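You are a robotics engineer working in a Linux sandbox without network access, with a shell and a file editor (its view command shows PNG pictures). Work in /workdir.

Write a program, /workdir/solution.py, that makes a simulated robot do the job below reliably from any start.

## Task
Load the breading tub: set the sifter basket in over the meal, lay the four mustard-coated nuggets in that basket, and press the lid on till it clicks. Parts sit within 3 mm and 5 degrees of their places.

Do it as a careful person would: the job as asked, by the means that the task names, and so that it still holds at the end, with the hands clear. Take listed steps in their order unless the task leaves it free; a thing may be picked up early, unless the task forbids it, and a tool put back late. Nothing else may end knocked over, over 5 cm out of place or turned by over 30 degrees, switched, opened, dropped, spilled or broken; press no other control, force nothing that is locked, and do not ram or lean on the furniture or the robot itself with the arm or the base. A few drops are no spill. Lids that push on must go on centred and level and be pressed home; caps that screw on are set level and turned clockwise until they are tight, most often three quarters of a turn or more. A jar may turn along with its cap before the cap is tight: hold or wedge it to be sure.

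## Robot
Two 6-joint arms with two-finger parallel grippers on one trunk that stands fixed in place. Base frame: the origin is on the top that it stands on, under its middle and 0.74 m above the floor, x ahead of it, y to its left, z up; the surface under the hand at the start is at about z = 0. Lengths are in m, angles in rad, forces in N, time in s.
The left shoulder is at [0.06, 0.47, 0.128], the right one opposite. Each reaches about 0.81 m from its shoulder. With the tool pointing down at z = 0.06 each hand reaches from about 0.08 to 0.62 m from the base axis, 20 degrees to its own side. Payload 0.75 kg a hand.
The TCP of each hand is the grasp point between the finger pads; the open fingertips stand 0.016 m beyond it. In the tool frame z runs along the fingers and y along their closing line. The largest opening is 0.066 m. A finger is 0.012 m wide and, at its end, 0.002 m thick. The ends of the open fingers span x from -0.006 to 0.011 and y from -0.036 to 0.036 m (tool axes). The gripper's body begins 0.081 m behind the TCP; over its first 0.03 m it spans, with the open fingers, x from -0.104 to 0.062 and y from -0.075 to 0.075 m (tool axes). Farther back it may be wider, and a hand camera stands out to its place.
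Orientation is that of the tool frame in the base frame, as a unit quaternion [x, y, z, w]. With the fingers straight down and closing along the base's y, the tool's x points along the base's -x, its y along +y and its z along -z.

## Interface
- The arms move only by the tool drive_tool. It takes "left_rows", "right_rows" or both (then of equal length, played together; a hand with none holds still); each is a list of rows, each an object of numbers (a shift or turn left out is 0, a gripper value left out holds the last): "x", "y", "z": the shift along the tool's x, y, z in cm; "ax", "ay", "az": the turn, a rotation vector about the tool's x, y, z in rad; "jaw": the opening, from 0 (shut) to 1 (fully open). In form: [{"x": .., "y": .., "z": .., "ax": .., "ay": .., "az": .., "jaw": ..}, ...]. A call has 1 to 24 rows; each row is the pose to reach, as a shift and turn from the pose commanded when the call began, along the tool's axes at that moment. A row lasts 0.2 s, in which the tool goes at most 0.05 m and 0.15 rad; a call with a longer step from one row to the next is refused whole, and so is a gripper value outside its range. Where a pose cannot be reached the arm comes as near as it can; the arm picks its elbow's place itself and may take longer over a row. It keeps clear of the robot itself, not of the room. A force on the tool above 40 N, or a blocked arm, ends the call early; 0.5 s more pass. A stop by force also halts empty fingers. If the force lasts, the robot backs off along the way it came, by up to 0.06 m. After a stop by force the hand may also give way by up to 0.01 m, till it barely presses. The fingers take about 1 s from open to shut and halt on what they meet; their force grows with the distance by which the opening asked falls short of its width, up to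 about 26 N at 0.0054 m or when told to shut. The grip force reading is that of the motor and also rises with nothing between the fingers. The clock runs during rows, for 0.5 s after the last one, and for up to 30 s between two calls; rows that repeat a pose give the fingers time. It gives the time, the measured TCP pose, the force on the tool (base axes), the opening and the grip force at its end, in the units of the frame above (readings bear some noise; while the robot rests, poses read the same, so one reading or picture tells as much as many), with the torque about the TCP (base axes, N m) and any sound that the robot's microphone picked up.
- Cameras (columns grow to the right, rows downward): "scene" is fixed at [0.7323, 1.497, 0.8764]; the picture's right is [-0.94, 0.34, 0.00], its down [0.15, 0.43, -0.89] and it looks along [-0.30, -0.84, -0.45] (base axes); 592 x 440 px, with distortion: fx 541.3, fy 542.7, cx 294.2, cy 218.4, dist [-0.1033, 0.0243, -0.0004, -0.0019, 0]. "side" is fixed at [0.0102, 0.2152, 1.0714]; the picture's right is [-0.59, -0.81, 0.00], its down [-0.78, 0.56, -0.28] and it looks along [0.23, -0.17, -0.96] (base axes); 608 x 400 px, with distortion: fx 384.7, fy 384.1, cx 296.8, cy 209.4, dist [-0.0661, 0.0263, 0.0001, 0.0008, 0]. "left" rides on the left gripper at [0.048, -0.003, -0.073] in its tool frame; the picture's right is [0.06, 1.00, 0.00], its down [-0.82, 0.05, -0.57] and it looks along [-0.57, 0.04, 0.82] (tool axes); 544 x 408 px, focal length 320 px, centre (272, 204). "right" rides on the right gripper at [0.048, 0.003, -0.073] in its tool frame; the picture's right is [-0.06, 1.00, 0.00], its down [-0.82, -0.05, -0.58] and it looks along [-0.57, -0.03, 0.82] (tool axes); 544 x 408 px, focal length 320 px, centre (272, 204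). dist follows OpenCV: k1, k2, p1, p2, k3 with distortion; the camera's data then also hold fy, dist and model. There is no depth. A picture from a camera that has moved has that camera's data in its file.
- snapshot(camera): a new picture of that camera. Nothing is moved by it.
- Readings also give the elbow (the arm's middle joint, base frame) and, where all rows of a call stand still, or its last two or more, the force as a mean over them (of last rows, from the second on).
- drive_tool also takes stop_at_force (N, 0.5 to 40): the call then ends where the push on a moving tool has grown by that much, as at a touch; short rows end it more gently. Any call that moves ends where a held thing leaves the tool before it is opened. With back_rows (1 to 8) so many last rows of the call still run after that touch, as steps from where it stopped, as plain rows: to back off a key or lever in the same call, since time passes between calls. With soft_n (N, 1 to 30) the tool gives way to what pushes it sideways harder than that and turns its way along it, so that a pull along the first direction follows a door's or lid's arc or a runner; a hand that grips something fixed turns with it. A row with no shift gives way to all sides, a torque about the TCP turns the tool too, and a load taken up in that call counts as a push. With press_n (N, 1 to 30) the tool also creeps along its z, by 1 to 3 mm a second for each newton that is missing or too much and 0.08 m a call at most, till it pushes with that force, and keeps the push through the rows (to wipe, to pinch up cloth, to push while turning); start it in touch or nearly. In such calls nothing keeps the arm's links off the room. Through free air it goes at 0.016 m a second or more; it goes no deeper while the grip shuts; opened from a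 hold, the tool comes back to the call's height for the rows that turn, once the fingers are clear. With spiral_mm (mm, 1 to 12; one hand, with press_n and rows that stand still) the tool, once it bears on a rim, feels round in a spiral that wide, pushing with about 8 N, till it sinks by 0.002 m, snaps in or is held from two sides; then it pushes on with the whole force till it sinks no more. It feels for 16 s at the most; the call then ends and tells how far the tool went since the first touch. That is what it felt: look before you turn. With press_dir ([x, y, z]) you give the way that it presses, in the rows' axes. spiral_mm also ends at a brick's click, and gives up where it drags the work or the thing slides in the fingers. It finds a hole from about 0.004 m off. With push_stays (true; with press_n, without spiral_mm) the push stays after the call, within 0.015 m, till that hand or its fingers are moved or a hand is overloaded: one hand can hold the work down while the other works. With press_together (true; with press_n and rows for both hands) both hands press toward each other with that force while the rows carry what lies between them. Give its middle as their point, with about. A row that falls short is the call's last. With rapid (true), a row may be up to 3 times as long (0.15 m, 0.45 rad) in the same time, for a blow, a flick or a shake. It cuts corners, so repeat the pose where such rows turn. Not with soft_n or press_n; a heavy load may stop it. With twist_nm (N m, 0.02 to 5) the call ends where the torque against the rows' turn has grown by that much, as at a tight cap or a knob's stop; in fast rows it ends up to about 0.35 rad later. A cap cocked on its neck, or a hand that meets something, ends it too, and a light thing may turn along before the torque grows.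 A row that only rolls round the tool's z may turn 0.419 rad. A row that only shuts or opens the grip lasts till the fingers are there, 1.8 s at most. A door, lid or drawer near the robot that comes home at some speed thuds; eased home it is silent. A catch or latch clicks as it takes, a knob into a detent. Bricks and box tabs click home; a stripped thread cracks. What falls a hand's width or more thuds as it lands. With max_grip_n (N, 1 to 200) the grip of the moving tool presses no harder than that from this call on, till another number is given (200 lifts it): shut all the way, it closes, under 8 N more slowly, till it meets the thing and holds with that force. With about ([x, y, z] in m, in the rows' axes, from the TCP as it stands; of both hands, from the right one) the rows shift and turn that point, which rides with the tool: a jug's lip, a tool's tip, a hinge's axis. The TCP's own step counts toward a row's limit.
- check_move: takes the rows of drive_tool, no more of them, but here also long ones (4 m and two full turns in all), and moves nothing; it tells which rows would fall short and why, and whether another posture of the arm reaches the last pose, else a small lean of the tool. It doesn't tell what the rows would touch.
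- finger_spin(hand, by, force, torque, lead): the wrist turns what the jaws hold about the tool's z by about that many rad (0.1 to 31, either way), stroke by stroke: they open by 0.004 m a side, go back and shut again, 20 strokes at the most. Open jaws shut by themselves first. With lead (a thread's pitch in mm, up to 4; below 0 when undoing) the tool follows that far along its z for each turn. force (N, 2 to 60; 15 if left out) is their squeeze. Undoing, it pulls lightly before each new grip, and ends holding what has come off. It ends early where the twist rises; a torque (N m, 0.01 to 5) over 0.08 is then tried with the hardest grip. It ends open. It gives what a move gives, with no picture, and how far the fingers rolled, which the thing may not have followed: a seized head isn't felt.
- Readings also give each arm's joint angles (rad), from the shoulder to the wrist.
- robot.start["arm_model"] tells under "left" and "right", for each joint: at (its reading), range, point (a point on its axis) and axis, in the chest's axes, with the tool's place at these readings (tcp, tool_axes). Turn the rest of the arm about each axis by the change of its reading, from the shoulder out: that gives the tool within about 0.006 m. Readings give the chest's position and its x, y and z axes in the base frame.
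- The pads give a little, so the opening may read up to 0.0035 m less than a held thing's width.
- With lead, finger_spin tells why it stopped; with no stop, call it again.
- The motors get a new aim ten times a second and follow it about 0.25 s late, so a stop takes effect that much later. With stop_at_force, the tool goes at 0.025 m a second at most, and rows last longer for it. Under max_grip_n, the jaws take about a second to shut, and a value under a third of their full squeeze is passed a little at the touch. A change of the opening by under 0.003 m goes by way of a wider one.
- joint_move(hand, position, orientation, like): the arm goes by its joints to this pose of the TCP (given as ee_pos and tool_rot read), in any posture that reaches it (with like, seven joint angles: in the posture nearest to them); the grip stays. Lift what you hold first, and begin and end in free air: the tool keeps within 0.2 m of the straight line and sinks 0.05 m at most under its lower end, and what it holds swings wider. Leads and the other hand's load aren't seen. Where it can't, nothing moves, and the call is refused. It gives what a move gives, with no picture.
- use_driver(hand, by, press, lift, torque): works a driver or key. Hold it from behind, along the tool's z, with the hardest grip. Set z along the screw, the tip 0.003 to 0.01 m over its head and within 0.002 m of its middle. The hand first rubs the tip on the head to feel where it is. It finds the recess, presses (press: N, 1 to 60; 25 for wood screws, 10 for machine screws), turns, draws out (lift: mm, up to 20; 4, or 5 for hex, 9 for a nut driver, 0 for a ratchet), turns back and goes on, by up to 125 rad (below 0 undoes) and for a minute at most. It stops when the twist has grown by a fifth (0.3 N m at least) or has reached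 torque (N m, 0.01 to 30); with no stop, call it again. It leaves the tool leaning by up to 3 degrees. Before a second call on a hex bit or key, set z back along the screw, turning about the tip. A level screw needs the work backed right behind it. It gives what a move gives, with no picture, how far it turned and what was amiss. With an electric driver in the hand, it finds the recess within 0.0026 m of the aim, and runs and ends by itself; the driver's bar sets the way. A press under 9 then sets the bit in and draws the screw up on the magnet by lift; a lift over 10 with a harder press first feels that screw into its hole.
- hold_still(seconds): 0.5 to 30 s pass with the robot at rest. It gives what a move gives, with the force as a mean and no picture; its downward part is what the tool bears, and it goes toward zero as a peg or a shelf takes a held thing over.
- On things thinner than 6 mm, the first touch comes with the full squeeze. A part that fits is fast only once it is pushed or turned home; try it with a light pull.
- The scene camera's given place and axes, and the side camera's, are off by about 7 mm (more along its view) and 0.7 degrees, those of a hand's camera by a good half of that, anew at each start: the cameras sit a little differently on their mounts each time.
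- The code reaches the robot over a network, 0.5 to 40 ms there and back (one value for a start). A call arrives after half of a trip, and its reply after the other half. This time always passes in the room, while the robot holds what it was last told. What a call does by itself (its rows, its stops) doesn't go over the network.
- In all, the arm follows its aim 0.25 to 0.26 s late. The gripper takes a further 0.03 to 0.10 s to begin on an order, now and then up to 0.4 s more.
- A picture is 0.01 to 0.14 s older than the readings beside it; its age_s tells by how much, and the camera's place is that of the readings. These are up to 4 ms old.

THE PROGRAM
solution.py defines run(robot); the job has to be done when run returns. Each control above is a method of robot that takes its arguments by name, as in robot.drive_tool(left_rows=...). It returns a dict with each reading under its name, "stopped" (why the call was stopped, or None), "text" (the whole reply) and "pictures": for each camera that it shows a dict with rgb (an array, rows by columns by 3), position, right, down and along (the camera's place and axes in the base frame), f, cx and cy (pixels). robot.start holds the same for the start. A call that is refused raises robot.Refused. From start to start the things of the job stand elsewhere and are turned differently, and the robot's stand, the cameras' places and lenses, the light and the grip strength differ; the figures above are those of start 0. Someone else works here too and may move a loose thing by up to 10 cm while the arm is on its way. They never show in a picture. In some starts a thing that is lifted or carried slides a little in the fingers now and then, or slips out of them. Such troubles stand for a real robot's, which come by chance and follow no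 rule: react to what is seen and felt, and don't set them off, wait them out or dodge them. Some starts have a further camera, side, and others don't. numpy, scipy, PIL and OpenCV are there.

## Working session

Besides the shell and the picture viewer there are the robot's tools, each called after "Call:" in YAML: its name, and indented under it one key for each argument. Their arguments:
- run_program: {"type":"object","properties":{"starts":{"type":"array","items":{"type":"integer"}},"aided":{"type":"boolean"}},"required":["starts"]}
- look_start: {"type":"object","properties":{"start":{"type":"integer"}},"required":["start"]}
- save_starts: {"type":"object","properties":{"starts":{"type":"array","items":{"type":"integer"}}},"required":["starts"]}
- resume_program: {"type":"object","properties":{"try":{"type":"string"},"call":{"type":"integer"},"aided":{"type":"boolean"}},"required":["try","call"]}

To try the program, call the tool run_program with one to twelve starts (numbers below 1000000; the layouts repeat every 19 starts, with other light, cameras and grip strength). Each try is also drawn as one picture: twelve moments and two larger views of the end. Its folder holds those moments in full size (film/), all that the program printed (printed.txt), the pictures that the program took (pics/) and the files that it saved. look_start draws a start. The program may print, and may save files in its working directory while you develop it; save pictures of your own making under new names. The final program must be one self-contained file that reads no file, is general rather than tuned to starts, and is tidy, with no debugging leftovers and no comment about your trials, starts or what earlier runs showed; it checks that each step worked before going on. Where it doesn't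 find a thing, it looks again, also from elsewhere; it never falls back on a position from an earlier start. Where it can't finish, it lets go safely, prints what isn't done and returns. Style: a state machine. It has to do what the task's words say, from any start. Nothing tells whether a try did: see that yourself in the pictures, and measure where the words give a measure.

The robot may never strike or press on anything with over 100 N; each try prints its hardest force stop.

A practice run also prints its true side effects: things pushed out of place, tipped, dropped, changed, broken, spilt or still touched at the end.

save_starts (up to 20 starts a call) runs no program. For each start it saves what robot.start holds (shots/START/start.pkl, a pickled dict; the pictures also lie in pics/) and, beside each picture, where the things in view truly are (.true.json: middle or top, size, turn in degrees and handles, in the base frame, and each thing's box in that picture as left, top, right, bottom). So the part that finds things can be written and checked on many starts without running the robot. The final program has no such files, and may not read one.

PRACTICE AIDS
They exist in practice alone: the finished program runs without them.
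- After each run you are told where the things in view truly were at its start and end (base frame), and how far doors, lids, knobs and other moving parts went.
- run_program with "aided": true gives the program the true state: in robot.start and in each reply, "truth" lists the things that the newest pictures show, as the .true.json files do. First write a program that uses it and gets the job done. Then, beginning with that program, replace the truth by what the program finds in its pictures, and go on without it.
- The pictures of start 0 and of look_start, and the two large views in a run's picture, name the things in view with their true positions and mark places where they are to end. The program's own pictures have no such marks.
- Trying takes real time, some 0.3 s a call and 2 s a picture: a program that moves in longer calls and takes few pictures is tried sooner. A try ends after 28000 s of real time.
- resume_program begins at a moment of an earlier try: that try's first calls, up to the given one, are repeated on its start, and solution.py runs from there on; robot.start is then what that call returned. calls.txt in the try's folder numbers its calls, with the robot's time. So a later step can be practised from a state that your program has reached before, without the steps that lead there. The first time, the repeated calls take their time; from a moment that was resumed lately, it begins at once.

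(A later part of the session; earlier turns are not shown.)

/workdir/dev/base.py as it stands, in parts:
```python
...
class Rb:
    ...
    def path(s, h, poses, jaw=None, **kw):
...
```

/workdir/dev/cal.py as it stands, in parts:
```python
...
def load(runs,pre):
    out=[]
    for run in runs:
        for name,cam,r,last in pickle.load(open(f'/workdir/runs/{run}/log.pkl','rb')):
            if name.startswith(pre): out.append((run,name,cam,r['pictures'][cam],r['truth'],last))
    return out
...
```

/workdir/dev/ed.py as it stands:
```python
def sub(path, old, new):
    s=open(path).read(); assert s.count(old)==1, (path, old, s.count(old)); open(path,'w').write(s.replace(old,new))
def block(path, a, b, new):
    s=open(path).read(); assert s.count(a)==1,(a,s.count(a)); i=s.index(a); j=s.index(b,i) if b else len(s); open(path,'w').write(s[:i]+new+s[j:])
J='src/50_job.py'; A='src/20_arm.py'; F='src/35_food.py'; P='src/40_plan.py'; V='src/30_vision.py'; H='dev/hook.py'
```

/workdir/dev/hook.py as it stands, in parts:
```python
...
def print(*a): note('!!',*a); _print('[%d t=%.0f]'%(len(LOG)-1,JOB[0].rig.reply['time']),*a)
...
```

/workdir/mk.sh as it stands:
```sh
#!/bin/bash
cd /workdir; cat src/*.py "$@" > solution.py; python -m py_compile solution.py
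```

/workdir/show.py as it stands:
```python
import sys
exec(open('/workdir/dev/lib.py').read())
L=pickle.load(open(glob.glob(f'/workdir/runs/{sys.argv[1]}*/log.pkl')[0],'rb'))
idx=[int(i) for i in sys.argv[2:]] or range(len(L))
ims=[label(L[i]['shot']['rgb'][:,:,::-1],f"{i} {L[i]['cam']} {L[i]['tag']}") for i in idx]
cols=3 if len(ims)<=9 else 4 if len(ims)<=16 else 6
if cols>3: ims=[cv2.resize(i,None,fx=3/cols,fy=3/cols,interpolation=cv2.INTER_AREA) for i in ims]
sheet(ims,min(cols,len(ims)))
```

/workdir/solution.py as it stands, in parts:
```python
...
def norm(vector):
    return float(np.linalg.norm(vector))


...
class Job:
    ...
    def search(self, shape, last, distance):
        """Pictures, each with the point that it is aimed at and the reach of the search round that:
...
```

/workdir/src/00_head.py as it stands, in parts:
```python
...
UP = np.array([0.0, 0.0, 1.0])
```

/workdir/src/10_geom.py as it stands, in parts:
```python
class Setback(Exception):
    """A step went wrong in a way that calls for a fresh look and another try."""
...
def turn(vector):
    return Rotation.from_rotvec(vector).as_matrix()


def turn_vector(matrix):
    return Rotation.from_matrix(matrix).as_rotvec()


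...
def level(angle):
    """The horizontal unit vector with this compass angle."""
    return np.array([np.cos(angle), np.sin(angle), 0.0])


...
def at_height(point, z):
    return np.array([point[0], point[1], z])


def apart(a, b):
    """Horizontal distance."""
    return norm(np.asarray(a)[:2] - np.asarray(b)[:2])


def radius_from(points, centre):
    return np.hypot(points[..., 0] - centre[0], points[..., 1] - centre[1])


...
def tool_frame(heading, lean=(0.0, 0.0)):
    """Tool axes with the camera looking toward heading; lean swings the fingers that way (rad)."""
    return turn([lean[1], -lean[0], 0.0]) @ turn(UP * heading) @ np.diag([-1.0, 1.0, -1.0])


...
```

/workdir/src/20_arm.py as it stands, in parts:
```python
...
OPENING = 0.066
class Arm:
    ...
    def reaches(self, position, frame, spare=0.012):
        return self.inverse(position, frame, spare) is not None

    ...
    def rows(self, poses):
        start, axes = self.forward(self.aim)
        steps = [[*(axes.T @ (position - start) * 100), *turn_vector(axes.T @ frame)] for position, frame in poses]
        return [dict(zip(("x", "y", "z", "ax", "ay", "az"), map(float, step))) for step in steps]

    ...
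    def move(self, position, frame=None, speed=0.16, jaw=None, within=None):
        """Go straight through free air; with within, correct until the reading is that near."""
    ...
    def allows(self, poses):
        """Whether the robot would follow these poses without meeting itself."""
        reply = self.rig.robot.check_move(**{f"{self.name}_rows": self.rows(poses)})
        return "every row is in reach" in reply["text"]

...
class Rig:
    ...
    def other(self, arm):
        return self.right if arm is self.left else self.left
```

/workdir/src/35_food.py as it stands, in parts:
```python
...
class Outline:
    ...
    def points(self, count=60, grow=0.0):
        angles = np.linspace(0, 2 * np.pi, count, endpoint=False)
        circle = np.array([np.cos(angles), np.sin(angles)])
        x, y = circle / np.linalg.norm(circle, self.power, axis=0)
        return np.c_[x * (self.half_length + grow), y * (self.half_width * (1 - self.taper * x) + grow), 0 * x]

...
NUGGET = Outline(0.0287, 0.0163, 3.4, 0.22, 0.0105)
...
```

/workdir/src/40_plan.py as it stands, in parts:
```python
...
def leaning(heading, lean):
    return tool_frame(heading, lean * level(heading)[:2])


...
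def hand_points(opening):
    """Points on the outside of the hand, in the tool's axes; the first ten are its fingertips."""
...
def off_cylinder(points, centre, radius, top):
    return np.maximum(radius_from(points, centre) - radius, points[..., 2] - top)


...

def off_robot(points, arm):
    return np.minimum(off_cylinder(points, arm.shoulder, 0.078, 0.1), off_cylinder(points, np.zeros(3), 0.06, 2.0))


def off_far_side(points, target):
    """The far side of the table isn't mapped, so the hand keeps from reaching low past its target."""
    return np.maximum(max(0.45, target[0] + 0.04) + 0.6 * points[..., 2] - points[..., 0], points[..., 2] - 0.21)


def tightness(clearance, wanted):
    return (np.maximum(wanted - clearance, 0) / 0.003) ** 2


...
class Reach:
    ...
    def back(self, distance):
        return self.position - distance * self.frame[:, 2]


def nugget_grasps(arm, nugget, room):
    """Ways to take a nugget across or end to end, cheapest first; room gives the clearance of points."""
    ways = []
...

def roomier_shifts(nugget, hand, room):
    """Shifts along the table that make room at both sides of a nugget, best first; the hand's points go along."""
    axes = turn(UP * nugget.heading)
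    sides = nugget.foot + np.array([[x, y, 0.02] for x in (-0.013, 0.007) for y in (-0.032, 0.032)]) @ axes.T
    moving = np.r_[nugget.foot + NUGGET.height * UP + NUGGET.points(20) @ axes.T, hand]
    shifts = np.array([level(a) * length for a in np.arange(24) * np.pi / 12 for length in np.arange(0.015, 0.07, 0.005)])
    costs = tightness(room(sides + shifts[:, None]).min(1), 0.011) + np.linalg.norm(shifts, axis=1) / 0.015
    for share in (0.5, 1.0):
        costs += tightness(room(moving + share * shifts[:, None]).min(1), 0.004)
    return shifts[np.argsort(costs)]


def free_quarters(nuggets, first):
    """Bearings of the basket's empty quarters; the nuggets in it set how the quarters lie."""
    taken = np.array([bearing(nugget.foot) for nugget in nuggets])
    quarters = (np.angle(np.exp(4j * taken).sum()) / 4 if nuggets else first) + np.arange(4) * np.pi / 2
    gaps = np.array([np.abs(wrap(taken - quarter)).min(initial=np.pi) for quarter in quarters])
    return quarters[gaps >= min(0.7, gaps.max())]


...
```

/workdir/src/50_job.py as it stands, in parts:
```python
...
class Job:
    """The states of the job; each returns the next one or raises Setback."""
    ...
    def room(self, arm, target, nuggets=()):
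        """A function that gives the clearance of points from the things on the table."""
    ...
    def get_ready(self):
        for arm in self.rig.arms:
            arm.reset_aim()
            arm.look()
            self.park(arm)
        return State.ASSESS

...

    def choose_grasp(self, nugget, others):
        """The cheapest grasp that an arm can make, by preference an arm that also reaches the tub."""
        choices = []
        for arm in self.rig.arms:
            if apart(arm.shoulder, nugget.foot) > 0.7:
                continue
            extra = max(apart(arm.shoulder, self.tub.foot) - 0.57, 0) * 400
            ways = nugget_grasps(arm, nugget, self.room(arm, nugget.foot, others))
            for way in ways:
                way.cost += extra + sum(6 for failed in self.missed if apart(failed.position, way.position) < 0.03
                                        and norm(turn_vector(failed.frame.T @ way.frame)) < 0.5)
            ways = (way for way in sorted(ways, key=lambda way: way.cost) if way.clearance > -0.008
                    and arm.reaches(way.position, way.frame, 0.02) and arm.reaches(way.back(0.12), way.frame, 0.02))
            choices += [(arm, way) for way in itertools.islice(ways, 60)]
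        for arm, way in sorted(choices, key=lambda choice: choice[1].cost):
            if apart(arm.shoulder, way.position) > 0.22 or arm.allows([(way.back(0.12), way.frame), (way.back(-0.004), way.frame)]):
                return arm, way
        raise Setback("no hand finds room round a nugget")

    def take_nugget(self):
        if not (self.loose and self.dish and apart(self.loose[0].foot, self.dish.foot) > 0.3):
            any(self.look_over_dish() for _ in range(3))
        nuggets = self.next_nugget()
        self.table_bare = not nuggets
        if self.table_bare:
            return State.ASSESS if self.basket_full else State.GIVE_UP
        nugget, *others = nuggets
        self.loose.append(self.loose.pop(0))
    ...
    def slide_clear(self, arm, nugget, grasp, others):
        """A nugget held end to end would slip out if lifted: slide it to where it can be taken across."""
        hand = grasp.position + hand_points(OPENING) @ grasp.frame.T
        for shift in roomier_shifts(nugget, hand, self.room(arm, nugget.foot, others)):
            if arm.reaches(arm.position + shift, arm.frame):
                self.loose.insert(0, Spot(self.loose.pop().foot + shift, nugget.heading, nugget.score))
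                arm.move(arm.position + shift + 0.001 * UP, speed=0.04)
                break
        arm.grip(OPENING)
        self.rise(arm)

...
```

View /workdir/runs/014_start53/film.png

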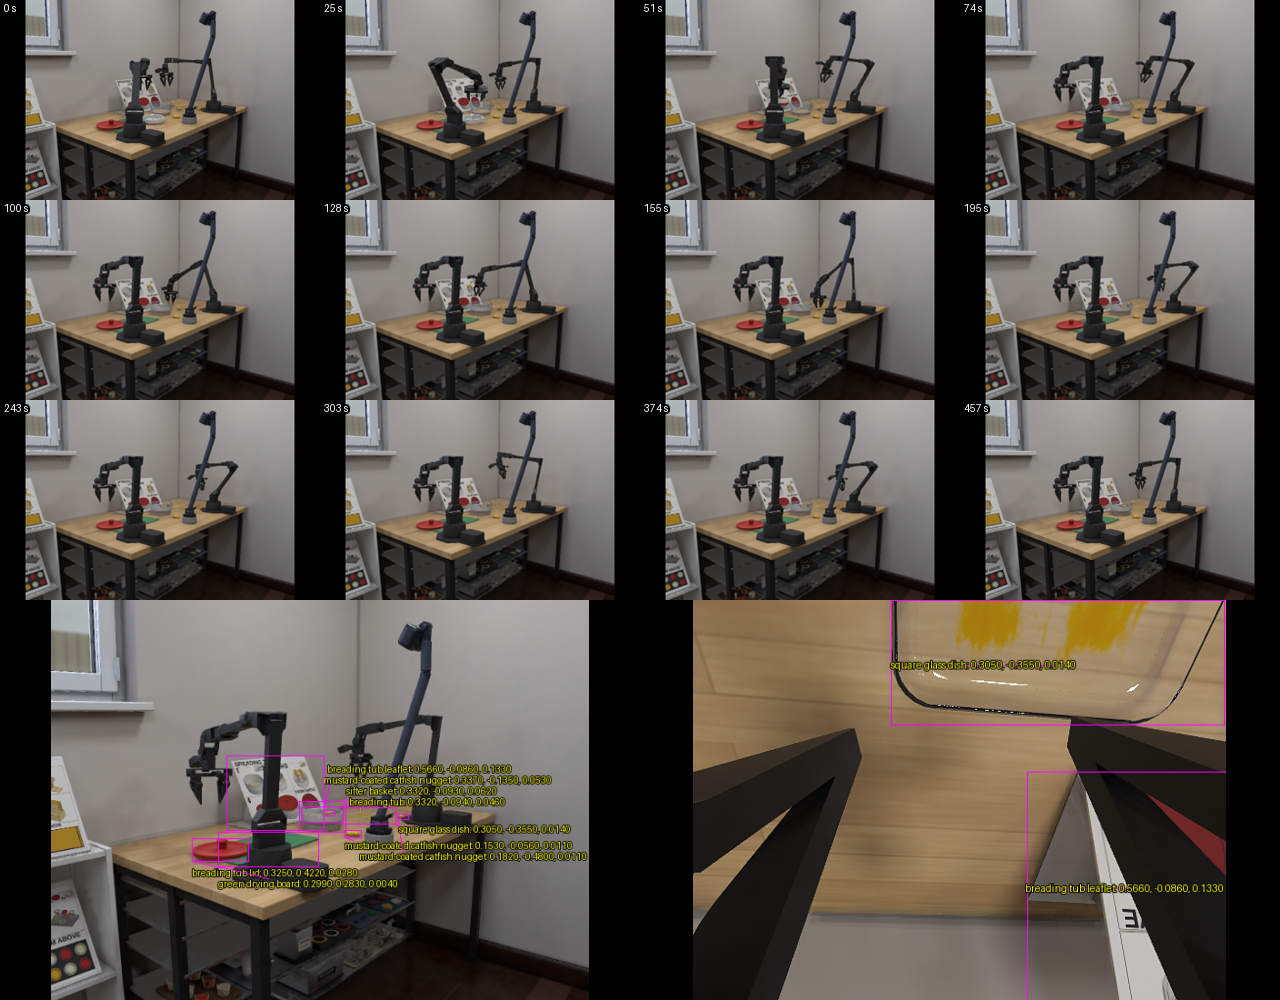

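```bash
cd /workdir && python show.py 014_start53 36 37 39 41 && python dev/n0.py | cut -c1-230
```

```text
0 tub [0.305, -0.096] DL 0.617 DR 0.447 leaf [0.602, -0.128] -96.0 [0.42, 0.193]
     [0.331, -0.294, 0.016] 190 dishC -44 fing 22 tub 110 tubF 89 oth 102 DR 0.32 DL 0.81
     [0.178, -0.312, 0.011] 5 dishC 72 fing 63 tub 161 tubF 139 oth 154 DR 0.20 DL 0.79
     [0.43, -0.318, 0.016] -57 dishC -30 fing 9 tub 165 tubF 157 oth 102 DR 0.40 DL 0.87
     [0.323, -0.421, 0.016] 31 dishC -39 fing 17 tub 235 tubF 214 oth 127 DR 0.27 DL 0.93
1 tub [0.355, 0.016] DL 0.541 DR 0.569 leaf [0.601, -0.009] -89.0 [0.42, 0.193]
     [0.224, -0.234, 0.011] 208 dishC 26 fing 10 tub 192 tubF 175 oth 174 DR 0.29 DL 0.72
     [0.491, -0.277, 0.011] 122 dishC 31 fing 9 tub 233 tubF 224 oth 126 DR 0.47 DL 0.86
     [0.394, -0.196, 0.016] 92 dishC -46 fing 38 tub 126 tubF 117 oth 75 DR 0.43 DL 0.75
     [0.401, -0.121, 0.011] -2 dishC 29 fing 8 tub 55 tubF 32 oth 75 DR 0.49 DL 0.68
2 tub [0.314, -0.112] DL 0.635 DR 0.439 leaf [0.617, 0.039] -88.0 [0.42, 0.193]
     [0.229, -0.341, 0.011] 85 dishC 21 fing -1 tub 154 tubF 143 oth 110 DR 0.21 DL 0.83
     [0.448, -0.525, 0.011] -64 dishC 65 fing 53 tub 344 tubF 335 oth 170 DR 0.39 DL 1.07
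     [0.332, -0.302, 0.016] 30 dishC -52 fing 30 tub 101 tubF 79 oth 98 DR 0.32 DL 0.82
     [0.333, -0.4, 0.016] 266 dishC -60 fing 52 tub 199 tubF 190 oth 98 DR 0.28 DL 0.91
3 tub [0.386, -0.116] DL 0.671 DR 0.481 leaf [0.615, -0.095] -90.0 [0.42, 0.193]
     [0.29, -0.283, 0.016] 148 dishC -33 fing 11 tub 103 tubF 81 oth 78 DR 0.30 DL 0.79
     [0.294, -0.361, 0.016] 90 dishC -44 fing 23 tub 172 tubF 158 oth 78 DR 0.26 DL 0.86
     [0.383, -0.487, 0.011] 97 dishC 27 fing 17 tub 281 tubF 272 oth 154 DR 0.32 DL 1.01
     [0.475, -0.284, 0.011] 262 dishC 15 fing -7 tub 100 tubF 83 oth 185 DR 0.45 DL 0.86
4 tub [0.208, -0.096] DL 0.585 DR 0.402 leaf [0.617, -0.083] -89.0 [0.42, 0.193]
     [0.346, -0.402, 0.016] -12 dishC -58 fing 36 tub 246 tubF 225 oth 149 DR 0.29 DL 0.92
     [0.49, -0.365, 0.011] 216 dishC 30 fing 12 tub 300 tubF 278 oth 149 DR 0.44 DL 0.94
     [0.458, -0.096, 0.011] 93 dishC 155 fing 146 tub 160 tubF 139 oth 271 DR 0.55 DL 0.69
     [0.221, -0.297, 0.011] 17 dishC 29 fing 16 tub 111 tubF 89 oth 163 DR 0.24 DL 0.78
5 tub [0.355, -0.095] DL 0.637 DR 0.477 leaf [0.599, -0.118] -90.0 [0.42, 0.193]
     [0.326, -0.225, 0.011] 163 dishC 25 fing 3 tub 43 tubF 22 oth 100 DR 0.36 DL 0.74
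     [0.502, -0.506, 0.011] -77 dishC 71 fing 55 tub 346 tubF 338 oth 191 DR 0.44 DL 1.07
     [0.291, -0.319, 0.016] 131 dishC -41 fing 21 tub 143 tubF 122 oth 100 DR 0.28 DL 0.82
     [0.311, -0.501, 0.011] -70 dishC 41 fing 27 tub 318 tubF 303 oth 183 DR 0.25 DL 1.00
6 tub [0.309, -0.083] DL 0.606 DR 0.460 leaf [0.552, 0.058] -90.0 [0.42, 0.193]
     [0.153, 0.033, 0.011] 75 dishC 242 fing 226 tub 104 tubF 82 oth 333 DR 0.51 DL 0.45
     [0.236, -0.29, 0.016] 140 dishC -36 fing 17 tub 129 tubF 107 oth 79 DR 0.25 DL 0.78
     [0.309, -0.261, 0.016] 106 dishC -61 fing 48 tub 88 tubF 76 oth 79 DR 0.33 DL 0.77
     [0.178, -0.388, 0.011] 107 dishC 22 fing -0 tub 242 tubF 223 oth 114 DR 0.14 DL 0.87
7 tub [0.351, 0.019] DL 0.537 DR 0.569 leaf [0.601, 0.097] -97.0 [0.42, 0.193]
     [0.348, -0.208, 0.016] 122 dishC -58 fing 41 tub 137 tubF 120 oth 144 DR 0.39 DL 0.74
     [0.15, -0.121, 0.011] 136 dishC 110 fing 97 tub 155 tubF 133 oth 215 DR 0.36 DL 0.60
     [0.235, -0.319, 0.011] -85 dishC 15 fing -7 tub 267 tubF 253 oth 158 DR 0.23 DL 0.81
     [0.49, -0.232, 0.011] -90 dishC 30 fing 9 tub 197 tubF 181 oth 144 DR 0.49 DL 0.82
8 tub [0.275, -0.061] DL 0.573 DR 0.462 leaf [0.558, -0.047] -89.0 [0.42, 0.193]
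     [0.12, -0.236, 0.011] 165 dishC 80 fing 68 tub 144 tubF 122 oth 239 DR 0.24 DL 0.71
     [0.359, -0.248, 0.016] -2 dishC -48 fing 27 tub 115 tubF 93 oth 116 DR 0.37 DL 0.78
     [0.442, -0.329, 0.011] 104 dishC 32 fing 10 tub 226 tubF 213 oth 116 DR 0.41 DL 0.89
     [0.334, -0.471, 0.011] 18 dishC 61 fing 39 tub 324 tubF 302 oth 178 DR 0.27 DL 0.98
9 tub [0.299, -0.031] DL 0.555 DR 0.500 leaf [0.602, 0.017] -90.0 [0.42, 0.193]
     [0.495, -0.28, 0.011] 126 dishC 35 fing 14 tub 227 tubF 220 oth 164 DR 0.47 DL 0.87
     [0.365, -0.38, 0.016] 184 dishC -30 fing 9 tub 265 tubF 244 oth 164 DR 0.32 DL 0.90
     [0.26, -0.178, 0.011] 29 dishC 23 fing 1 tub 62 tubF 42 oth 143 DR 0.35 DL 0.68
     [0.202, -0.309, 0.011] 255 dishC 48 fing 26 tub 204 tubF 197 oth 143 DR 0.21 DL 0.79
10 tub [0.397, -0.022] DL 0.596 DR 0.561 leaf [0.61, -0.026] -90.0 [0.42, 0.193]
     [0.36, -0.359, 0.016] 55 dishC -51 fing 33 tub 249 tubF 233 oth 79 DR 0.32 DL 0.88
     [0.281, -0.354, 0.016] 106 dishC -31 fing 9 tub 262 tubF 244 oth 79 DR 0.25 DL 0.85
     [0.181, -0.319, 0.011] 226 dishC 69 fing 49 tub 277 tubF 268 oth 106 DR 0.19 DL 0.80
     [0.499, -0.348, 0.011] 74 dishC 39 fing 17 tub 252 tubF 234 oth 139 DR 0.46 DL 0.93
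11 tub [0.191, -0.105] DL 0.590 DR 0.388 leaf [0.607, -0.123] -87.0 [0.42, 0.193]
     [0.443, -0.201, 0.011] -40 dishC 49 fing 28 tub 180 tubF 167 oth 133 DR 0.47 DL 0.77
     [0.19, -0.353, 0.011] 224 dishC 60 fing 40 tub 158 tubF 138 oth 295 DR 0.17 DL 0.83
     [0.413, -0.071, 0.011] 254 dishC 179 fing 166 tub 135 tubF 113 oth 133 DR 0.53 DL 0.65
     [0.493, -0.403, 0.011] 179 dishC 33 fing 26 tub 334 tubF 315 oth 208 DR 0.44 DL 0.97
12 tub [0.232, -0.132] DL 0.626 DR 0.379 leaf [0.561, -0.103] -85.0 [0.42, 0.193]
     [0.451, -0.376, 0.011] -3 dishC 41 fing 33 tub 238 tubF 218 oth 201 DR 0.40 DL 0.93
     [0.312, -0.531, 0.011] -48 dishC 71 fing 52 tub 317 tubF 300 oth 208 DR 0.26 DL 1.03
     [0.376, -0.19, 0.011] 83 dishC 60 fing 51 tub 65 tubF 43 oth 201 DR 0.42 DL 0.73
     [0.175, -0.354, 0.011] 55 dishC 25 fing 4 tub 139 tubF 126 oth 224 DR 0.16 DL 0.83
13 tub [0.264, 0.024] DL 0.490 DR 0.534 leaf [0.607, -0.099] -89.0 [0.42, 0.193]
     [0.283, -0.108, 0.011] 10 dishC 42 fing 20 tub 43 tubF 22 oth 196 DR 0.43 DL 0.62
     [0.221, -0.324, 0.011] 249 dishC 29 fing 7 tub 261 tubF 249 oth 121 DR 0.22 DL 0.81
     [0.411, 0.04, 0.011] 14 dishC 190 fing 168 tub 58 tubF 50 oth 196 DR 0.62 DL 0.56
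     [0.325, -0.386, 0.011] 149 dishC 26 fing 4 tub 325 tubF 304 oth 121 DR 0.28 DL 0.90
14 tub [0.254, -0.102] DL 0.604 DR 0.416 leaf [0.612, -0.12] -91.0 [0.42, 0.193]
     [0.295, -0.286, 0.016] 211 dishC -36 fing 14 tub 99 tubF 76 oth 139 DR 0.30 DL 0.79
     [0.419, -0.532, 0.011] 132 dishC 72 fing 53 tub 371 tubF 357 oth 144 DR 0.36 DL 1.06
     [0.453, -0.203, 0.011] 178 dishC 48 fing 27 tub 133 tubF 119 oth 178 DR 0.48 DL 0.78
     [0.326, -0.422, 0.016] -49 dishC -38 fing 19 tub 238 tubF 222 oth 139 DR 0.27 DL 0.93
15 tub [0.332, -0.094] DL 0.626 DR 0.464 leaf [0.566, -0.086] -92.0 [0.42, 0.193]
     [0.153, -0.056, 0.011] 205 dishC 204 fing 183 tub 93 tubF 75 oth 279 DR 0.42 DL 0.53
     [0.3, -0.293, 0.016] -21 dishC -43 fing 21 tub 112 tubF 90 oth 173 DR 0.30 DL 0.80
     [0.447, -0.385, 0.011] 262 dishC 37 fing 15 tub 223 tubF 207 oth 173 DR 0.40 DL 0.94
     [0.179, -0.447, 0.011] -85 dishC 22 fing 1 tub 295 tubF 279 oth 196 DR 0.12 DL 0.92
16 tub [0.271, -0.066] DL 0.576 DR 0.456 leaf [0.567, -0.014] -88.0 [0.42, 0.193]
     [0.265, -0.263, 0.016] 8 dishC -63 fing 41 tub 107 tubF 85 oth 83 DR 0.29 DL 0.76
     [0.38, -0.442, 0.011] 16 dishC 32 fing 10 tub 301 tubF 281 oth 135 DR 0.32 DL 0.97
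     [0.288, -0.343, 0.016] 40 dishC -67 fing 46 tub 188 tubF 167 oth 83 DR 0.26 DL 0.84
     [0.171, -0.233, 0.011] 184 dishC 29 fing 21 tub 105 tubF 84 oth 99 DR 0.26 DL 0.71
17 tub [0.257, -0.101] DL 0.604 DR 0.418 leaf [0.612, -0.042] -95.0 [0.42, 0.193]
     [0.405, -0.383, 0.016] 174 dishC -53 fing 44 tub 228 tubF 207 oth 80 DR 0.36 DL 0.92
     [0.469, -0.473, 0.011] 247 dishC 18 fing -3 tub 338 tubF 317 oth 92 DR 0.41 DL 1.03
     [0.3, -0.348, 0.016] 185 dishC -52 fing 43 tub 161 tubF 139 oth 111 DR 0.27 DL 0.85
     [0.485, -0.382, 0.011] 180 dishC 27 fing 20 tub 272 tubF 251 oth 80 DR 0.43 DL 0.95
18 tub [0.313, -0.029] DL 0.559 DR 0.508 leaf [0.555, 0.015] -87.0 [0.42, 0.193]
     [0.177, -0.283, 0.011] -87 dishC 23 fing 2 tub 198 tubF 182 oth 133 DR 0.22 DL 0.76
     [0.181, -0.15, 0.011] 260 dishC 24 fing 2 tub 89 tubF 71 oth 133 DR 0.34 DL 0.63
     [0.367, -0.233, 0.016] 90 dishC -43 fing 22 tub 121 tubF 110 oth 98 DR 0.39 DL 0.77
     [0.443, -0.295, 0.011] 124 dishC 33 fing 12 tub 206 tubF 197 oth 98 DR 0.42 DL 0.86
```

View /workdir/tmp/a.png

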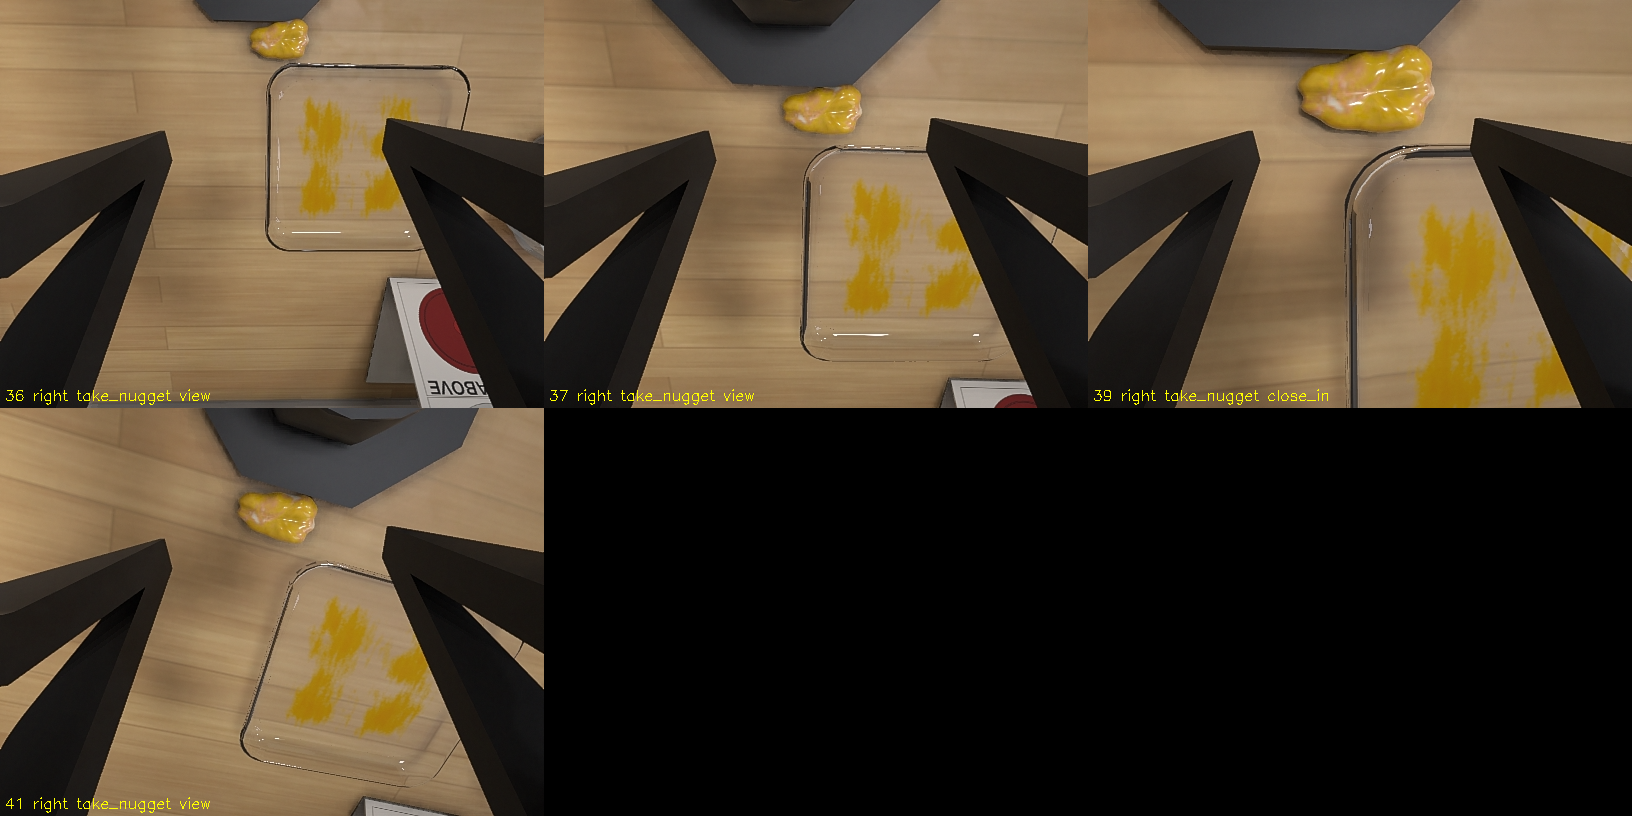

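```bash
cd /workdir && cat > dev/p_self.py <<'E'

import pickle
def run(robot):
    job=Job(robot); job.get_ready(); arm=job.rig.right
    arm.move(np.array([0.26,-0.47,0.17]),tool_frame(0.0))
    rng=np.random.default_rng(0); out=[]; texts=Counter()
    n=0
    while n<420:
        az=rng.uniform(-0.7,1.3); r=rng.uniform(0.105,0.19)
        p=at_height(arm.shoulder+r*level(az),0.021)
        h=az+rng.uniform(-1.9,1.9); pitch=rng.uniform(-0.7,0.7); roll=rng.uniform(-0.3,0.3)
        frame=tool_frame(h,(pitch*level(h)+roll*level(h+np.pi/2))[:2])
        if not (arm.reaches(p,frame,0.02) and arm.reaches(p-0.12*frame[:,2],frame,0.02)): continue
        c=off_robot(p+hand_points(0.066)@frame.T,arm).min()
        if c<-0.005: continue
        n+=1
        t=robot.check_move(right_rows=arm.rows([(p-0.12*frame[:,2],frame),(p+0.004*frame[:,2],frame)]))['text']
        out.append((p,frame,c,t))
    pickle.dump(out,open('self.pkl','wb'))
    print(sum('every row is in reach' in o[3] for o in out),len(out))
    for o in [o for o in out if 'every row is in reach' not in o[3]][:4]: print(o[3])
E
./mk.sh dev/p_self.py
```

```text
(no output)
```

Call:
run_program:
  starts: [53]
  aided: true

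```text
start 53: the program ran to its end; ended at 22 s after 428 calls; force stops 0; side effects: none; picture: runs/015_start53/film.png
truly, at the start (base frame, m): breading tub middle [0.332, -0.094, 0.046], turned 83.0 degrees; sifter basket middle [0.213, 0.147, 0.032], turned -75.0 degrees; mustard-coated catfish nugget middle [0.153, -0.056, 0.011], turned 115.0 degrees; mustard-coated catfish nugget middle [0.3, -0.293, 0.016], turned -111.0 degrees; mustard-coated catfish nugget middle [0.447, -0.385, 0.011], turned 172.0 degrees; mustard-coated catfish nugget middle [0.179, -0.447, 0.011], turned -175.0 degrees; breading tub lid middle [0.325, 0.422, 0.028], turned -127.0 degrees; square glass dish middle [0.305, -0.355, 0.014], turned -90.0 degrees; breading tub leaflet middle [0.566, -0.086, 0.133], turned -92.0 degrees; green drying board middle [0.299, 0.283, 0.004], turned -86.0 degrees
truly, at the end (base frame, m): breading tub middle [0.332, -0.094, 0.046], turned 83.0 degrees; sifter basket middle [0.213, 0.147, 0.032], turned -75.0 degrees; mustard-coated catfish nugget middle [0.153, -0.056, 0.011], turned 115.0 degrees; mustard-coated catfish nugget middle [0.3, -0.293, 0.016], turned -111.0 degrees; mustard-coated catfish nugget middle [0.447, -0.385, 0.011], turned 172.0 degrees; mustard-coated catfish nugget middle [0.179, -0.447, 0.011], turned -175.0 degrees; breading tub lid middle [0.325, 0.422, 0.028], turned -127.0 degrees; square glass dish middle [0.305, -0.355, 0.014], turned -90.0 degrees; green drying board middle [0.299, 0.283, 0.004], turned -86.0 degrees
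160 420
right hand would fall short: row 2 (row 2: the arm would meet the robot's body; short by 0.008 m and 0.0 rad; no clear posture reaches the last pose from here; it does with the tool turned by [-0.087, -0.244, 0.035] rad about the base axes)
right hand would fall short: row 2 (row 2: the arm would meet the robot's body; short by 0.112 m and 0.0 rad; no clear posture reaches the last pose from here)
right hand would fall short: row 2 (row 2: the arm would meet the robot's body; short by 0.026 m and 0.0 rad; no clear posture reaches the last pose from here; it does with the tool turned by [-0.524, 0.0, 0.052] rad about the base axes)
right hand would fall short: row 2 (row 2: the arm would meet the robot's body; short by 0.035 m and 0.0 rad; no clear posture reaches the last pose from here; it does with the tool turned by [-0.227, 0.052, 0.105] rad about the base axes)
```

```bash
cd /workdir && ./mk.sh && cat > dev/s1.py <<'E'
import pickle,re,numpy as np,sys
sys.path.insert(0,'.')
from solution import *
import matplotlib
out=pickle.load(open('runs/015_start53/self.pkl','rb'))
sh=np.array([0.06,-0.47,0.0])
rows=[]
for p,f,c,t in out:
    ok='every row is in reach' in t
    m=re.search(r'short by ([\d.]+) m',t); short=float(m.group(1)) if m else 0
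    rows.append((ok,short,c,'row 1' in t))
rows=np.array(rows)
for lo in np.arange(-0.005,0.06,0.005):
    s=(rows[:,2]>=lo)&(rows[:,2]<lo+0.005); print('%.3f'%lo,s.sum(),rows[s,0].sum(), np.round(np.sort(rows[s,1])[::-1][:8],3))
print(Counter(re.sub(r'[\d.-]+','#',o[3])[:110] for o in out))
E
python dev/s1.py 2>&1 | tail -30
```

```text
Traceback (most recent call last):
  File "/workdir/dev/s1.py", line 4, in <module>
    import matplotlib
ModuleNotFoundError: No module named 'matplotlib'
```

```bash
cd /workdir && sed -i '/import matplotlib/d' dev/s1.py && python dev/s1.py 2>&1 | tail -30
```

```text
-0.005 56 0.0 [0.112 0.112 0.105 0.103 0.102 0.098 0.097 0.096]
0.000 48 2.0 [0.093 0.093 0.09  0.089 0.089 0.088 0.087 0.086]
0.005 52 1.0 [0.095 0.094 0.094 0.087 0.085 0.084 0.081 0.08 ]
0.010 61 8.0 [0.081 0.077 0.076 0.075 0.068 0.067 0.067 0.065]
0.015 30 5.0 [0.064 0.057 0.053 0.053 0.047 0.044 0.041 0.04 ]
0.020 40 19.0 [0.04  0.039 0.031 0.027 0.026 0.025 0.023 0.023]
0.025 23 19.0 [0.015 0.014 0.012 0.004 0.    0.    0.    0.   ]
0.030 24 21.0 [0.024 0.015 0.009 0.    0.    0.    0.    0.   ]
0.035 19 18.0 [0.008 0.    0.    0.    0.    0.    0.    0.   ]
0.040 11 11.0 [0. 0. 0. 0. 0. 0. 0. 0.]
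0.045 16 16.0 [0. 0. 0. 0. 0. 0. 0. 0.]
0.050 11 11.0 [0. 0. 0. 0. 0. 0. 0. 0.]
0.055 14 14.0 [0. 0. 0. 0. 0. 0. 0. 0.]
Counter({"right hand would fall short: row # (row #: the arm would meet the robot's body; short by # m and # rad; no cle": 256, 'every row is in reach': 160, "right hand would fall short: row # (row #: the arm would meet the robot's body; short by # m and # rad; anothe": 3, "right hand would fall short: row #, # (row #: the arm would meet the robot's body; short by # m and # rad; no ": 1})
```

```bash
cd /workdir && cat >> dev/s1.py <<'E'
ok=rows[:,0]>0
P=np.array([p+0.004*f[:,2]+hand_points(0.066)@f.T for p,f,c,t in out])
res=[]
for T in np.arange(0.06,0.3,0.02):
  for slope in (0,0.1,0.2,0.3,0.5):
    for R in np.arange(0.06,0.16,0.002):
        for name,pts in (('body',P[:,100:]),('all',P)):
            c=np.maximum(radius_from(pts,sh)-R+slope*(pts[...,2]-0.08),pts[...,2]-T).min(1)
            res.append((((c>0)!=ok).sum(),((c>0)&~ok).sum(),((c<=0)&ok).sum(),name,round(T,2),slope,round(R,3)))
res.sort(); print(*res[:14],sep='\n')
print(*[r for r in res if r[3]=='all'][:5],sep='\n')
print(*[r for r in res if r[5]==0][:8],sep='\n')
E
python dev/s1.py 2>&1 | tail -27
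```

```text
(np.int64(32), np.int64(9), np.int64(23), 'all', np.float64(0.08), 0, np.float64(0.118))
(np.int64(36), np.int64(5), np.int64(31), 'all', np.float64(0.08), 0, np.float64(0.12))
(np.int64(36), np.int64(15), np.int64(21), 'all', np.float64(0.08), 0, np.float64(0.116))
(np.int64(39), np.int64(18), np.int64(21), 'all', np.float64(0.12), 0.1, np.float64(0.1))
(np.int64(39), np.int64(18), np.int64(21), 'all', np.float64(0.14), 0.1, np.float64(0.1))
(np.int64(39), np.int64(18), np.int64(21), 'all', np.float64(0.16), 0.1, np.float64(0.1))
(np.int64(39), np.int64(18), np.int64(21), 'all', np.float64(0.18), 0.1, np.float64(0.1))
(np.int64(39), np.int64(18), np.int64(21), 'all', np.float64(0.2), 0.1, np.float64(0.1))
(np.int64(39), np.int64(18), np.int64(21), 'all', np.float64(0.22), 0.1, np.float64(0.1))
(np.int64(39), np.int64(18), np.int64(21), 'all', np.float64(0.24), 0.1, np.float64(0.1))
(np.int64(39), np.int64(18), np.int64(21), 'all', np.float64(0.26), 0.1, np.float64(0.1))
(np.int64(39), np.int64(18), np.int64(21), 'all', np.float64(0.28), 0.1, np.float64(0.1))
(np.int64(39), np.int64(23), np.int64(16), 'all', np.float64(0.08), 0, np.float64(0.114))
(np.int64(40), np.int64(17), np.int64(23), 'all', np.float64(0.12), 0.2, np.float64(0.1))
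(np.int64(32), np.int64(9), np.int64(23), 'all', np.float64(0.08), 0, np.float64(0.118))
(np.int64(36), np.int64(5), np.int64(31), 'all', np.float64(0.08), 0, np.float64(0.12))
(np.int64(36), np.int64(15), np.int64(21), 'all', np.float64(0.08), 0, np.float64(0.116))
(np.int64(39), np.int64(18), np.int64(21), 'all', np.float64(0.12), 0.1, np.float64(0.1))
(np.int64(39), np.int64(18), np.int64(21), 'all', np.float64(0.14), 0.1, np.float64(0.1))
(np.int64(32), np.int64(9), np.int64(23), 'all', np.float64(0.08), 0, np.float64(0.118))
(np.int64(36), np.int64(5), np.int64(31), 'all', np.float64(0.08), 0, np.float64(0.12))
(np.int64(36), np.int64(15), np.int64(21), 'all', np.float64(0.08), 0, np.float64(0.116))
(np.int64(39), np.int64(23), np.int64(16), 'all', np.float64(0.08), 0, np.float64(0.114))
(np.int64(41), np.int64(4), np.int64(37), 'all', np.float64(0.08), 0, np.float64(0.122))
(np.int64(41), np.int64(29), np.int64(12), 'all', np.float64(0.08), 0, np.float64(0.112))
(np.int64(42), np.int64(6), np.int64(36), 'all', np.float64(0.12), 0, np.float64(0.102))
(np.int64(42), np.int64(6), np.int64(36), 'all', np.float64(0.14), 0, np.float64(0.102))
```

```bash
cd /workdir && cat > dev/s2.py <<'E'
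import pickle,re,numpy as np,sys
sys.path.insert(0,'.')
from solution import *
from scipy.optimize import differential_evolution
out=pickle.load(open('runs/015_start53/self.pkl','rb'))
sh=np.array([0.06,-0.47,0.0])
B=[];OK=[]
for p,f,c,t in out:
    m=re.search(r'short by ([\d.]+) m',t)
    (B if m else OK).append((p+(0.004-(float(m.group(1)) if m else 0))*f[:,2],f))
H=hand_points(0.066)
PB=np.array([p+H@f.T for p,f in B]); PO=np.array([p+H@f.T for p,f in OK])
def model(P,x):
    a,k,T,R2,T2=x
    d=np.abs(P-sh)[...,:2]-a+k*a
    box=np.linalg.norm(np.maximum(d,0),axis=-1)+np.minimum(d.max(-1),0)-k*a
    e=lambda u,v: np.hypot(np.maximum(u,0),np.maximum(v,0))+np.minimum(np.maximum(u,v),0)
    return np.minimum(np.maximum(box,P[...,2]-T),np.maximum(radius_from(P,sh)-R2,P[...,2]-T2)).min(1)
def cost(x): return np.abs(model(PB,x)).mean()+np.maximum(-model(PO,x),0).mean()*2
r=differential_evolution(cost,[(0.05,0.14),(0,1),(0.0,0.2),(0.03,0.13),(0.05,0.3)],maxiter=40,popsize=10,seed=0,tol=1e-3)
print(r.x,r.fun); print(np.percentile(model(PB,r.x),[0,5,25,50,75,95,100]),np.percentile(model(PO,r.x),[0,2,5,25]))
# which points / heights are nearest
c=np.maximum(radius_from(PB,sh)-0.1,PB[...,2]-0.13); i=c.argmin(1)
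for a in np.arange(-0.8,1.6,0.3):
    q=PB[np.arange(len(i)),i]; az=np.arctan2(q[:,1]-sh[1],q[:,0]-sh[0]); s=(az>a)&(az<=a+.3)
    if s.any(): print('%.1f'%a,s.sum(),'r',np.round(np.percentile(radius_from(q[s],sh),[10,50,90]),3),'z',np.round(np.percentile(q[s,2],[10,50,90]),3),Counter(i[s]).most_common(4))
E
python dev/s2.py 2>&1 | tail -27
```

```text
[0.07472426 0.91640767 0.115443   0.11509034 0.08490004] 0.004495556672886672
[-0.01123926 -0.00538203 -0.0006629   0.00132971  0.0030199   0.00595909
  0.01342994] [-0.01808609 -0.01042197 -0.00479549  0.00507934]
-0.8 24 r [0.089 0.104 0.112] z [0.069 0.128 0.134] [(np.int64(105), 7), (np.int64(110), 3), (np.int64(6), 3), (np.int64(66), 3)]
-0.5 46 r [0.089 0.104 0.118] z [0.064 0.122 0.134] [(np.int64(105), 8), (np.int64(1), 5), (np.int64(6), 4), (np.int64(91), 3)]
-0.2 40 r [0.086 0.102 0.113] z [0.055 0.118 0.135] [(np.int64(105), 4), (np.int64(109), 3), (np.int64(104), 3), (np.int64(6), 3)]
0.1 38 r [0.082 0.102 0.114] z [0.07  0.125 0.135] [(np.int64(105), 8), (np.int64(61), 4), (np.int64(81), 3), (np.int64(1), 2)]
0.4 33 r [0.085 0.101 0.114] z [0.086 0.125 0.134] [(np.int64(105), 5), (np.int64(111), 4), (np.int64(104), 3), (np.int64(61), 2)]
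0.7 36 r [0.088 0.106 0.118] z [0.079 0.121 0.133] [(np.int64(81), 6), (np.int64(6), 4), (np.int64(1), 3), (np.int64(71), 3)]
1.0 16 r [0.088 0.097 0.11 ] z [0.077 0.119 0.128] [(np.int64(105), 2), (np.int64(109), 1), (np.int64(81), 1), (np.int64(0), 1)]
1.3 9 r [0.071 0.098 0.101] z [0.112 0.115 0.126] [(np.int64(71), 1), (np.int64(88), 1), (np.int64(109), 1), (np.int64(81), 1)]
1.6 7 r [0.077 0.105 0.111] z [0.045 0.123 0.128] [(np.int64(1), 2), (np.int64(61), 1), (np.int64(109), 1), (np.int64(104), 1)]
```

```bash
cd /workdir && python - <<'E'
exec(open('dev/ed.py').read())
block(P,"def off_robot(","def off_far_side(",'''def off_robot(points, arm):
    """Distance from the arm's own base and from the mast."""
    posts = ((arm.shoulder, 0.11, 0.085), (arm.shoulder, 0.078, 0.115), (np.zeros(3), 0.06, 2.0))
    return np.min([off_cylinder(points, *post) for post in posts], axis=0)


''')
block(P,"def roomier_shifts(","def free_quarters(",'''def roomier_shifts(nugget, hand, room):
    """Shifts along the table that make room to take a nugget across, best first; the hand's points go along."""
    shifts = np.array([level(angle) * length for angle in np.arange(36) * np.pi / 18
                       for length in np.geomspace(0.015, 0.1, 10)])
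    grasps = []
    for heading, pitch in itertools.product(nugget.heading + np.array([0, np.pi]), (0.0, 0.3, -0.3)):
        across = nugget.foot + 0.022 * UP + hand_points(0.06) @ leaning(heading, pitch).T
        grasps.append(tightness(room(across + shifts[:, None]).min(1), 0.011) + (pitch / 0.4) ** 2)
    costs = np.min(grasps, axis=0) + np.linalg.norm(shifts, axis=1) / 0.015
    moving = np.r_[nugget.foot + NUGGET.height * UP + NUGGET.points(20) @ turn(UP * nugget.heading).T, hand]
    wanted = np.minimum(room(moving), 0.005)
    for share in (0.25, 0.5, 0.75, 1.0):
        costs += 4 * tightness(room(moving + share * shifts[:, None]), wanted).max(1)
    return shifts[np.argsort(costs)]


''')
block(J,"    def choose_grasp(","    def take_nugget(",'''    def choose_grasp(self, nugget, others):
        """The cheapest grasp that an arm can make, by preference an arm that also reaches the tub."""
        choices = []
        for arm in self.rig.arms:
            if apart(arm.shoulder, nugget.foot) < 0.7:
                extra = max(apart(arm.shoulder, self.tub.foot) - 0.57, 0) * 400
                for way in nugget_grasps(arm, nugget, self.room(arm, nugget.foot, others)):
                    way.cost += extra + 6 * sum(way.resembles(failed) for failed in self.missed)
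                    choices.append((arm, way))
        refused = -np.inf         # the most room from the robot that has proved too little
        for arm, way in sorted(choices, key=lambda choice: choice[1].cost):
            poses = [(way.back(0.12), way.frame), (way.back(-0.004), way.frame)]
            if way.clearance < -0.008 or not all(arm.reaches(*pose, 0.02) for pose in poses):
                continue
            margin = off_robot(way.position + hand_points(OPENING)[20:] @ way.frame.T, arm).min()
            if margin > 0.04 or margin > refused + 0.001 and arm.allows(poses):
                return arm, way
            refused = max(refused, margin)
        raise Setback("no hand finds room round a nugget")

''')
sub(P,'''        return self.position - distance * self.frame[:, 2]
''','''        return self.position - distance * self.frame[:, 2]

    def resembles(self, other):
        return apart(self.position, other.position) < 0.03 and norm(turn_vector(self.frame.T @ other.frame)) < 0.5
''')
sub(J,'''            if arm.reaches(arm.position + shift, arm.frame):
                self.loose.insert''','''            goal = arm.position + shift
            if abs(goal[1]) < 0.57 and arm.reaches(goal, arm.frame) and arm.allows([(goal, arm.frame)]):
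                self.loose.insert''')
sub(J,"arm.move(arm.position + shift + 0.001 * UP, speed=0.04)","arm.move(goal + 0.001 * UP, speed=0.04)")
E
./mk.sh; ls dev; sed -n 1,40p dev/n0.py
```

```text
b1.py
base.py
c1.py
c2.py
c3.py
c4.py
cal.py
cal_bl.py
cal_f.py
cal_tub.py
cal_tub2.py
d1.py
d2.py
d3.py
d4.py
d5.py
d6.py
e1.py
e2.py
e3.py
e4.py
e5.py
ed.py
f1.py
hook.py
k1.py
kin.py
lib.py
n0.py
n1.py
n2.py
n3.py
n4.py
n5.py
n6.py
p1.py
p_self.py
r1.py
r2.py
r3.py
r4.py
r5.py
s1.py
s2.py
t1.py
v1.py
v2.py
v3.py
v4.py
exec(open('/workdir/dev/lib.py').read())
def truth(s):
    T={}
    for f in glob.glob(f'/workdir/shots/{s}/pics/*.true.json'):
        j=json.load(open(f)); j=j['things'] if isinstance(j,dict) else j
        for t in j: T[(t['name'],tuple(t['centre']))]=t
    return list(T.values())
def sd_dish(p,d,half=.105,r=.02):
    a=np.radians(d['yaw']); v=p[...,:2]-np.array(d['centre'][:2]); u=np.abs(v@np.array([[np.cos(a),-np.sin(a)],[np.sin(a),np.cos(a)]]))-(half-r)
    return np.linalg.norm(np.maximum(u,0),axis=-1)+np.minimum(u.max(-1),0)-r
if __name__=='__main__':
  for s in range(19):
    T=truth(s); g=lambda n:[t for t in T if n in t['name']]
    tub=[t for t in T if t['name']=='breading tub'][0]; d=g('dish')[0]; lf=g('leaflet')[0]
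    print(s,'tub',tub['centre'][:2],'DL %.3f DR %.3f'%(apart(tub['centre'],[.06,.47]),apart(tub['centre'],[.06,-.47])),'leaf',lf['centre'][:2],lf['yaw'],lf['size'][:2])
    for n in g('nugget'):
        c=np.array(n['centre']); a=np.radians(n['yaw']); w=level(a); l=level(a+np.pi/2)
        F=np.array([c+sg*w*.021+k*l*.007 for sg in(1,-1) for k in(1,-1)])
        sd=sd_dish(F,d); 
        oth=min(apart(c,m['centre']) for m in g('nugget') if m is not n)
        print('    ',n['centre'],int(n['yaw']+90),'dishC %.0f'%(sd_dish(c,d)*1000),'fing %.0f'%((sd.min() if c[2]<.013 else -sd.max())*1000),'tub %.0f'%(apart(c,tub['centre'])*1000-90),'tubF %.0f'%(min(apart(f,tub['centre']) for f in F)*1000-90),'oth %.0f'%(oth*1000),'DR %.2f DL %.2f'%(apart(c,[.06,-.47]),apart(c,[.06,.47])))
```

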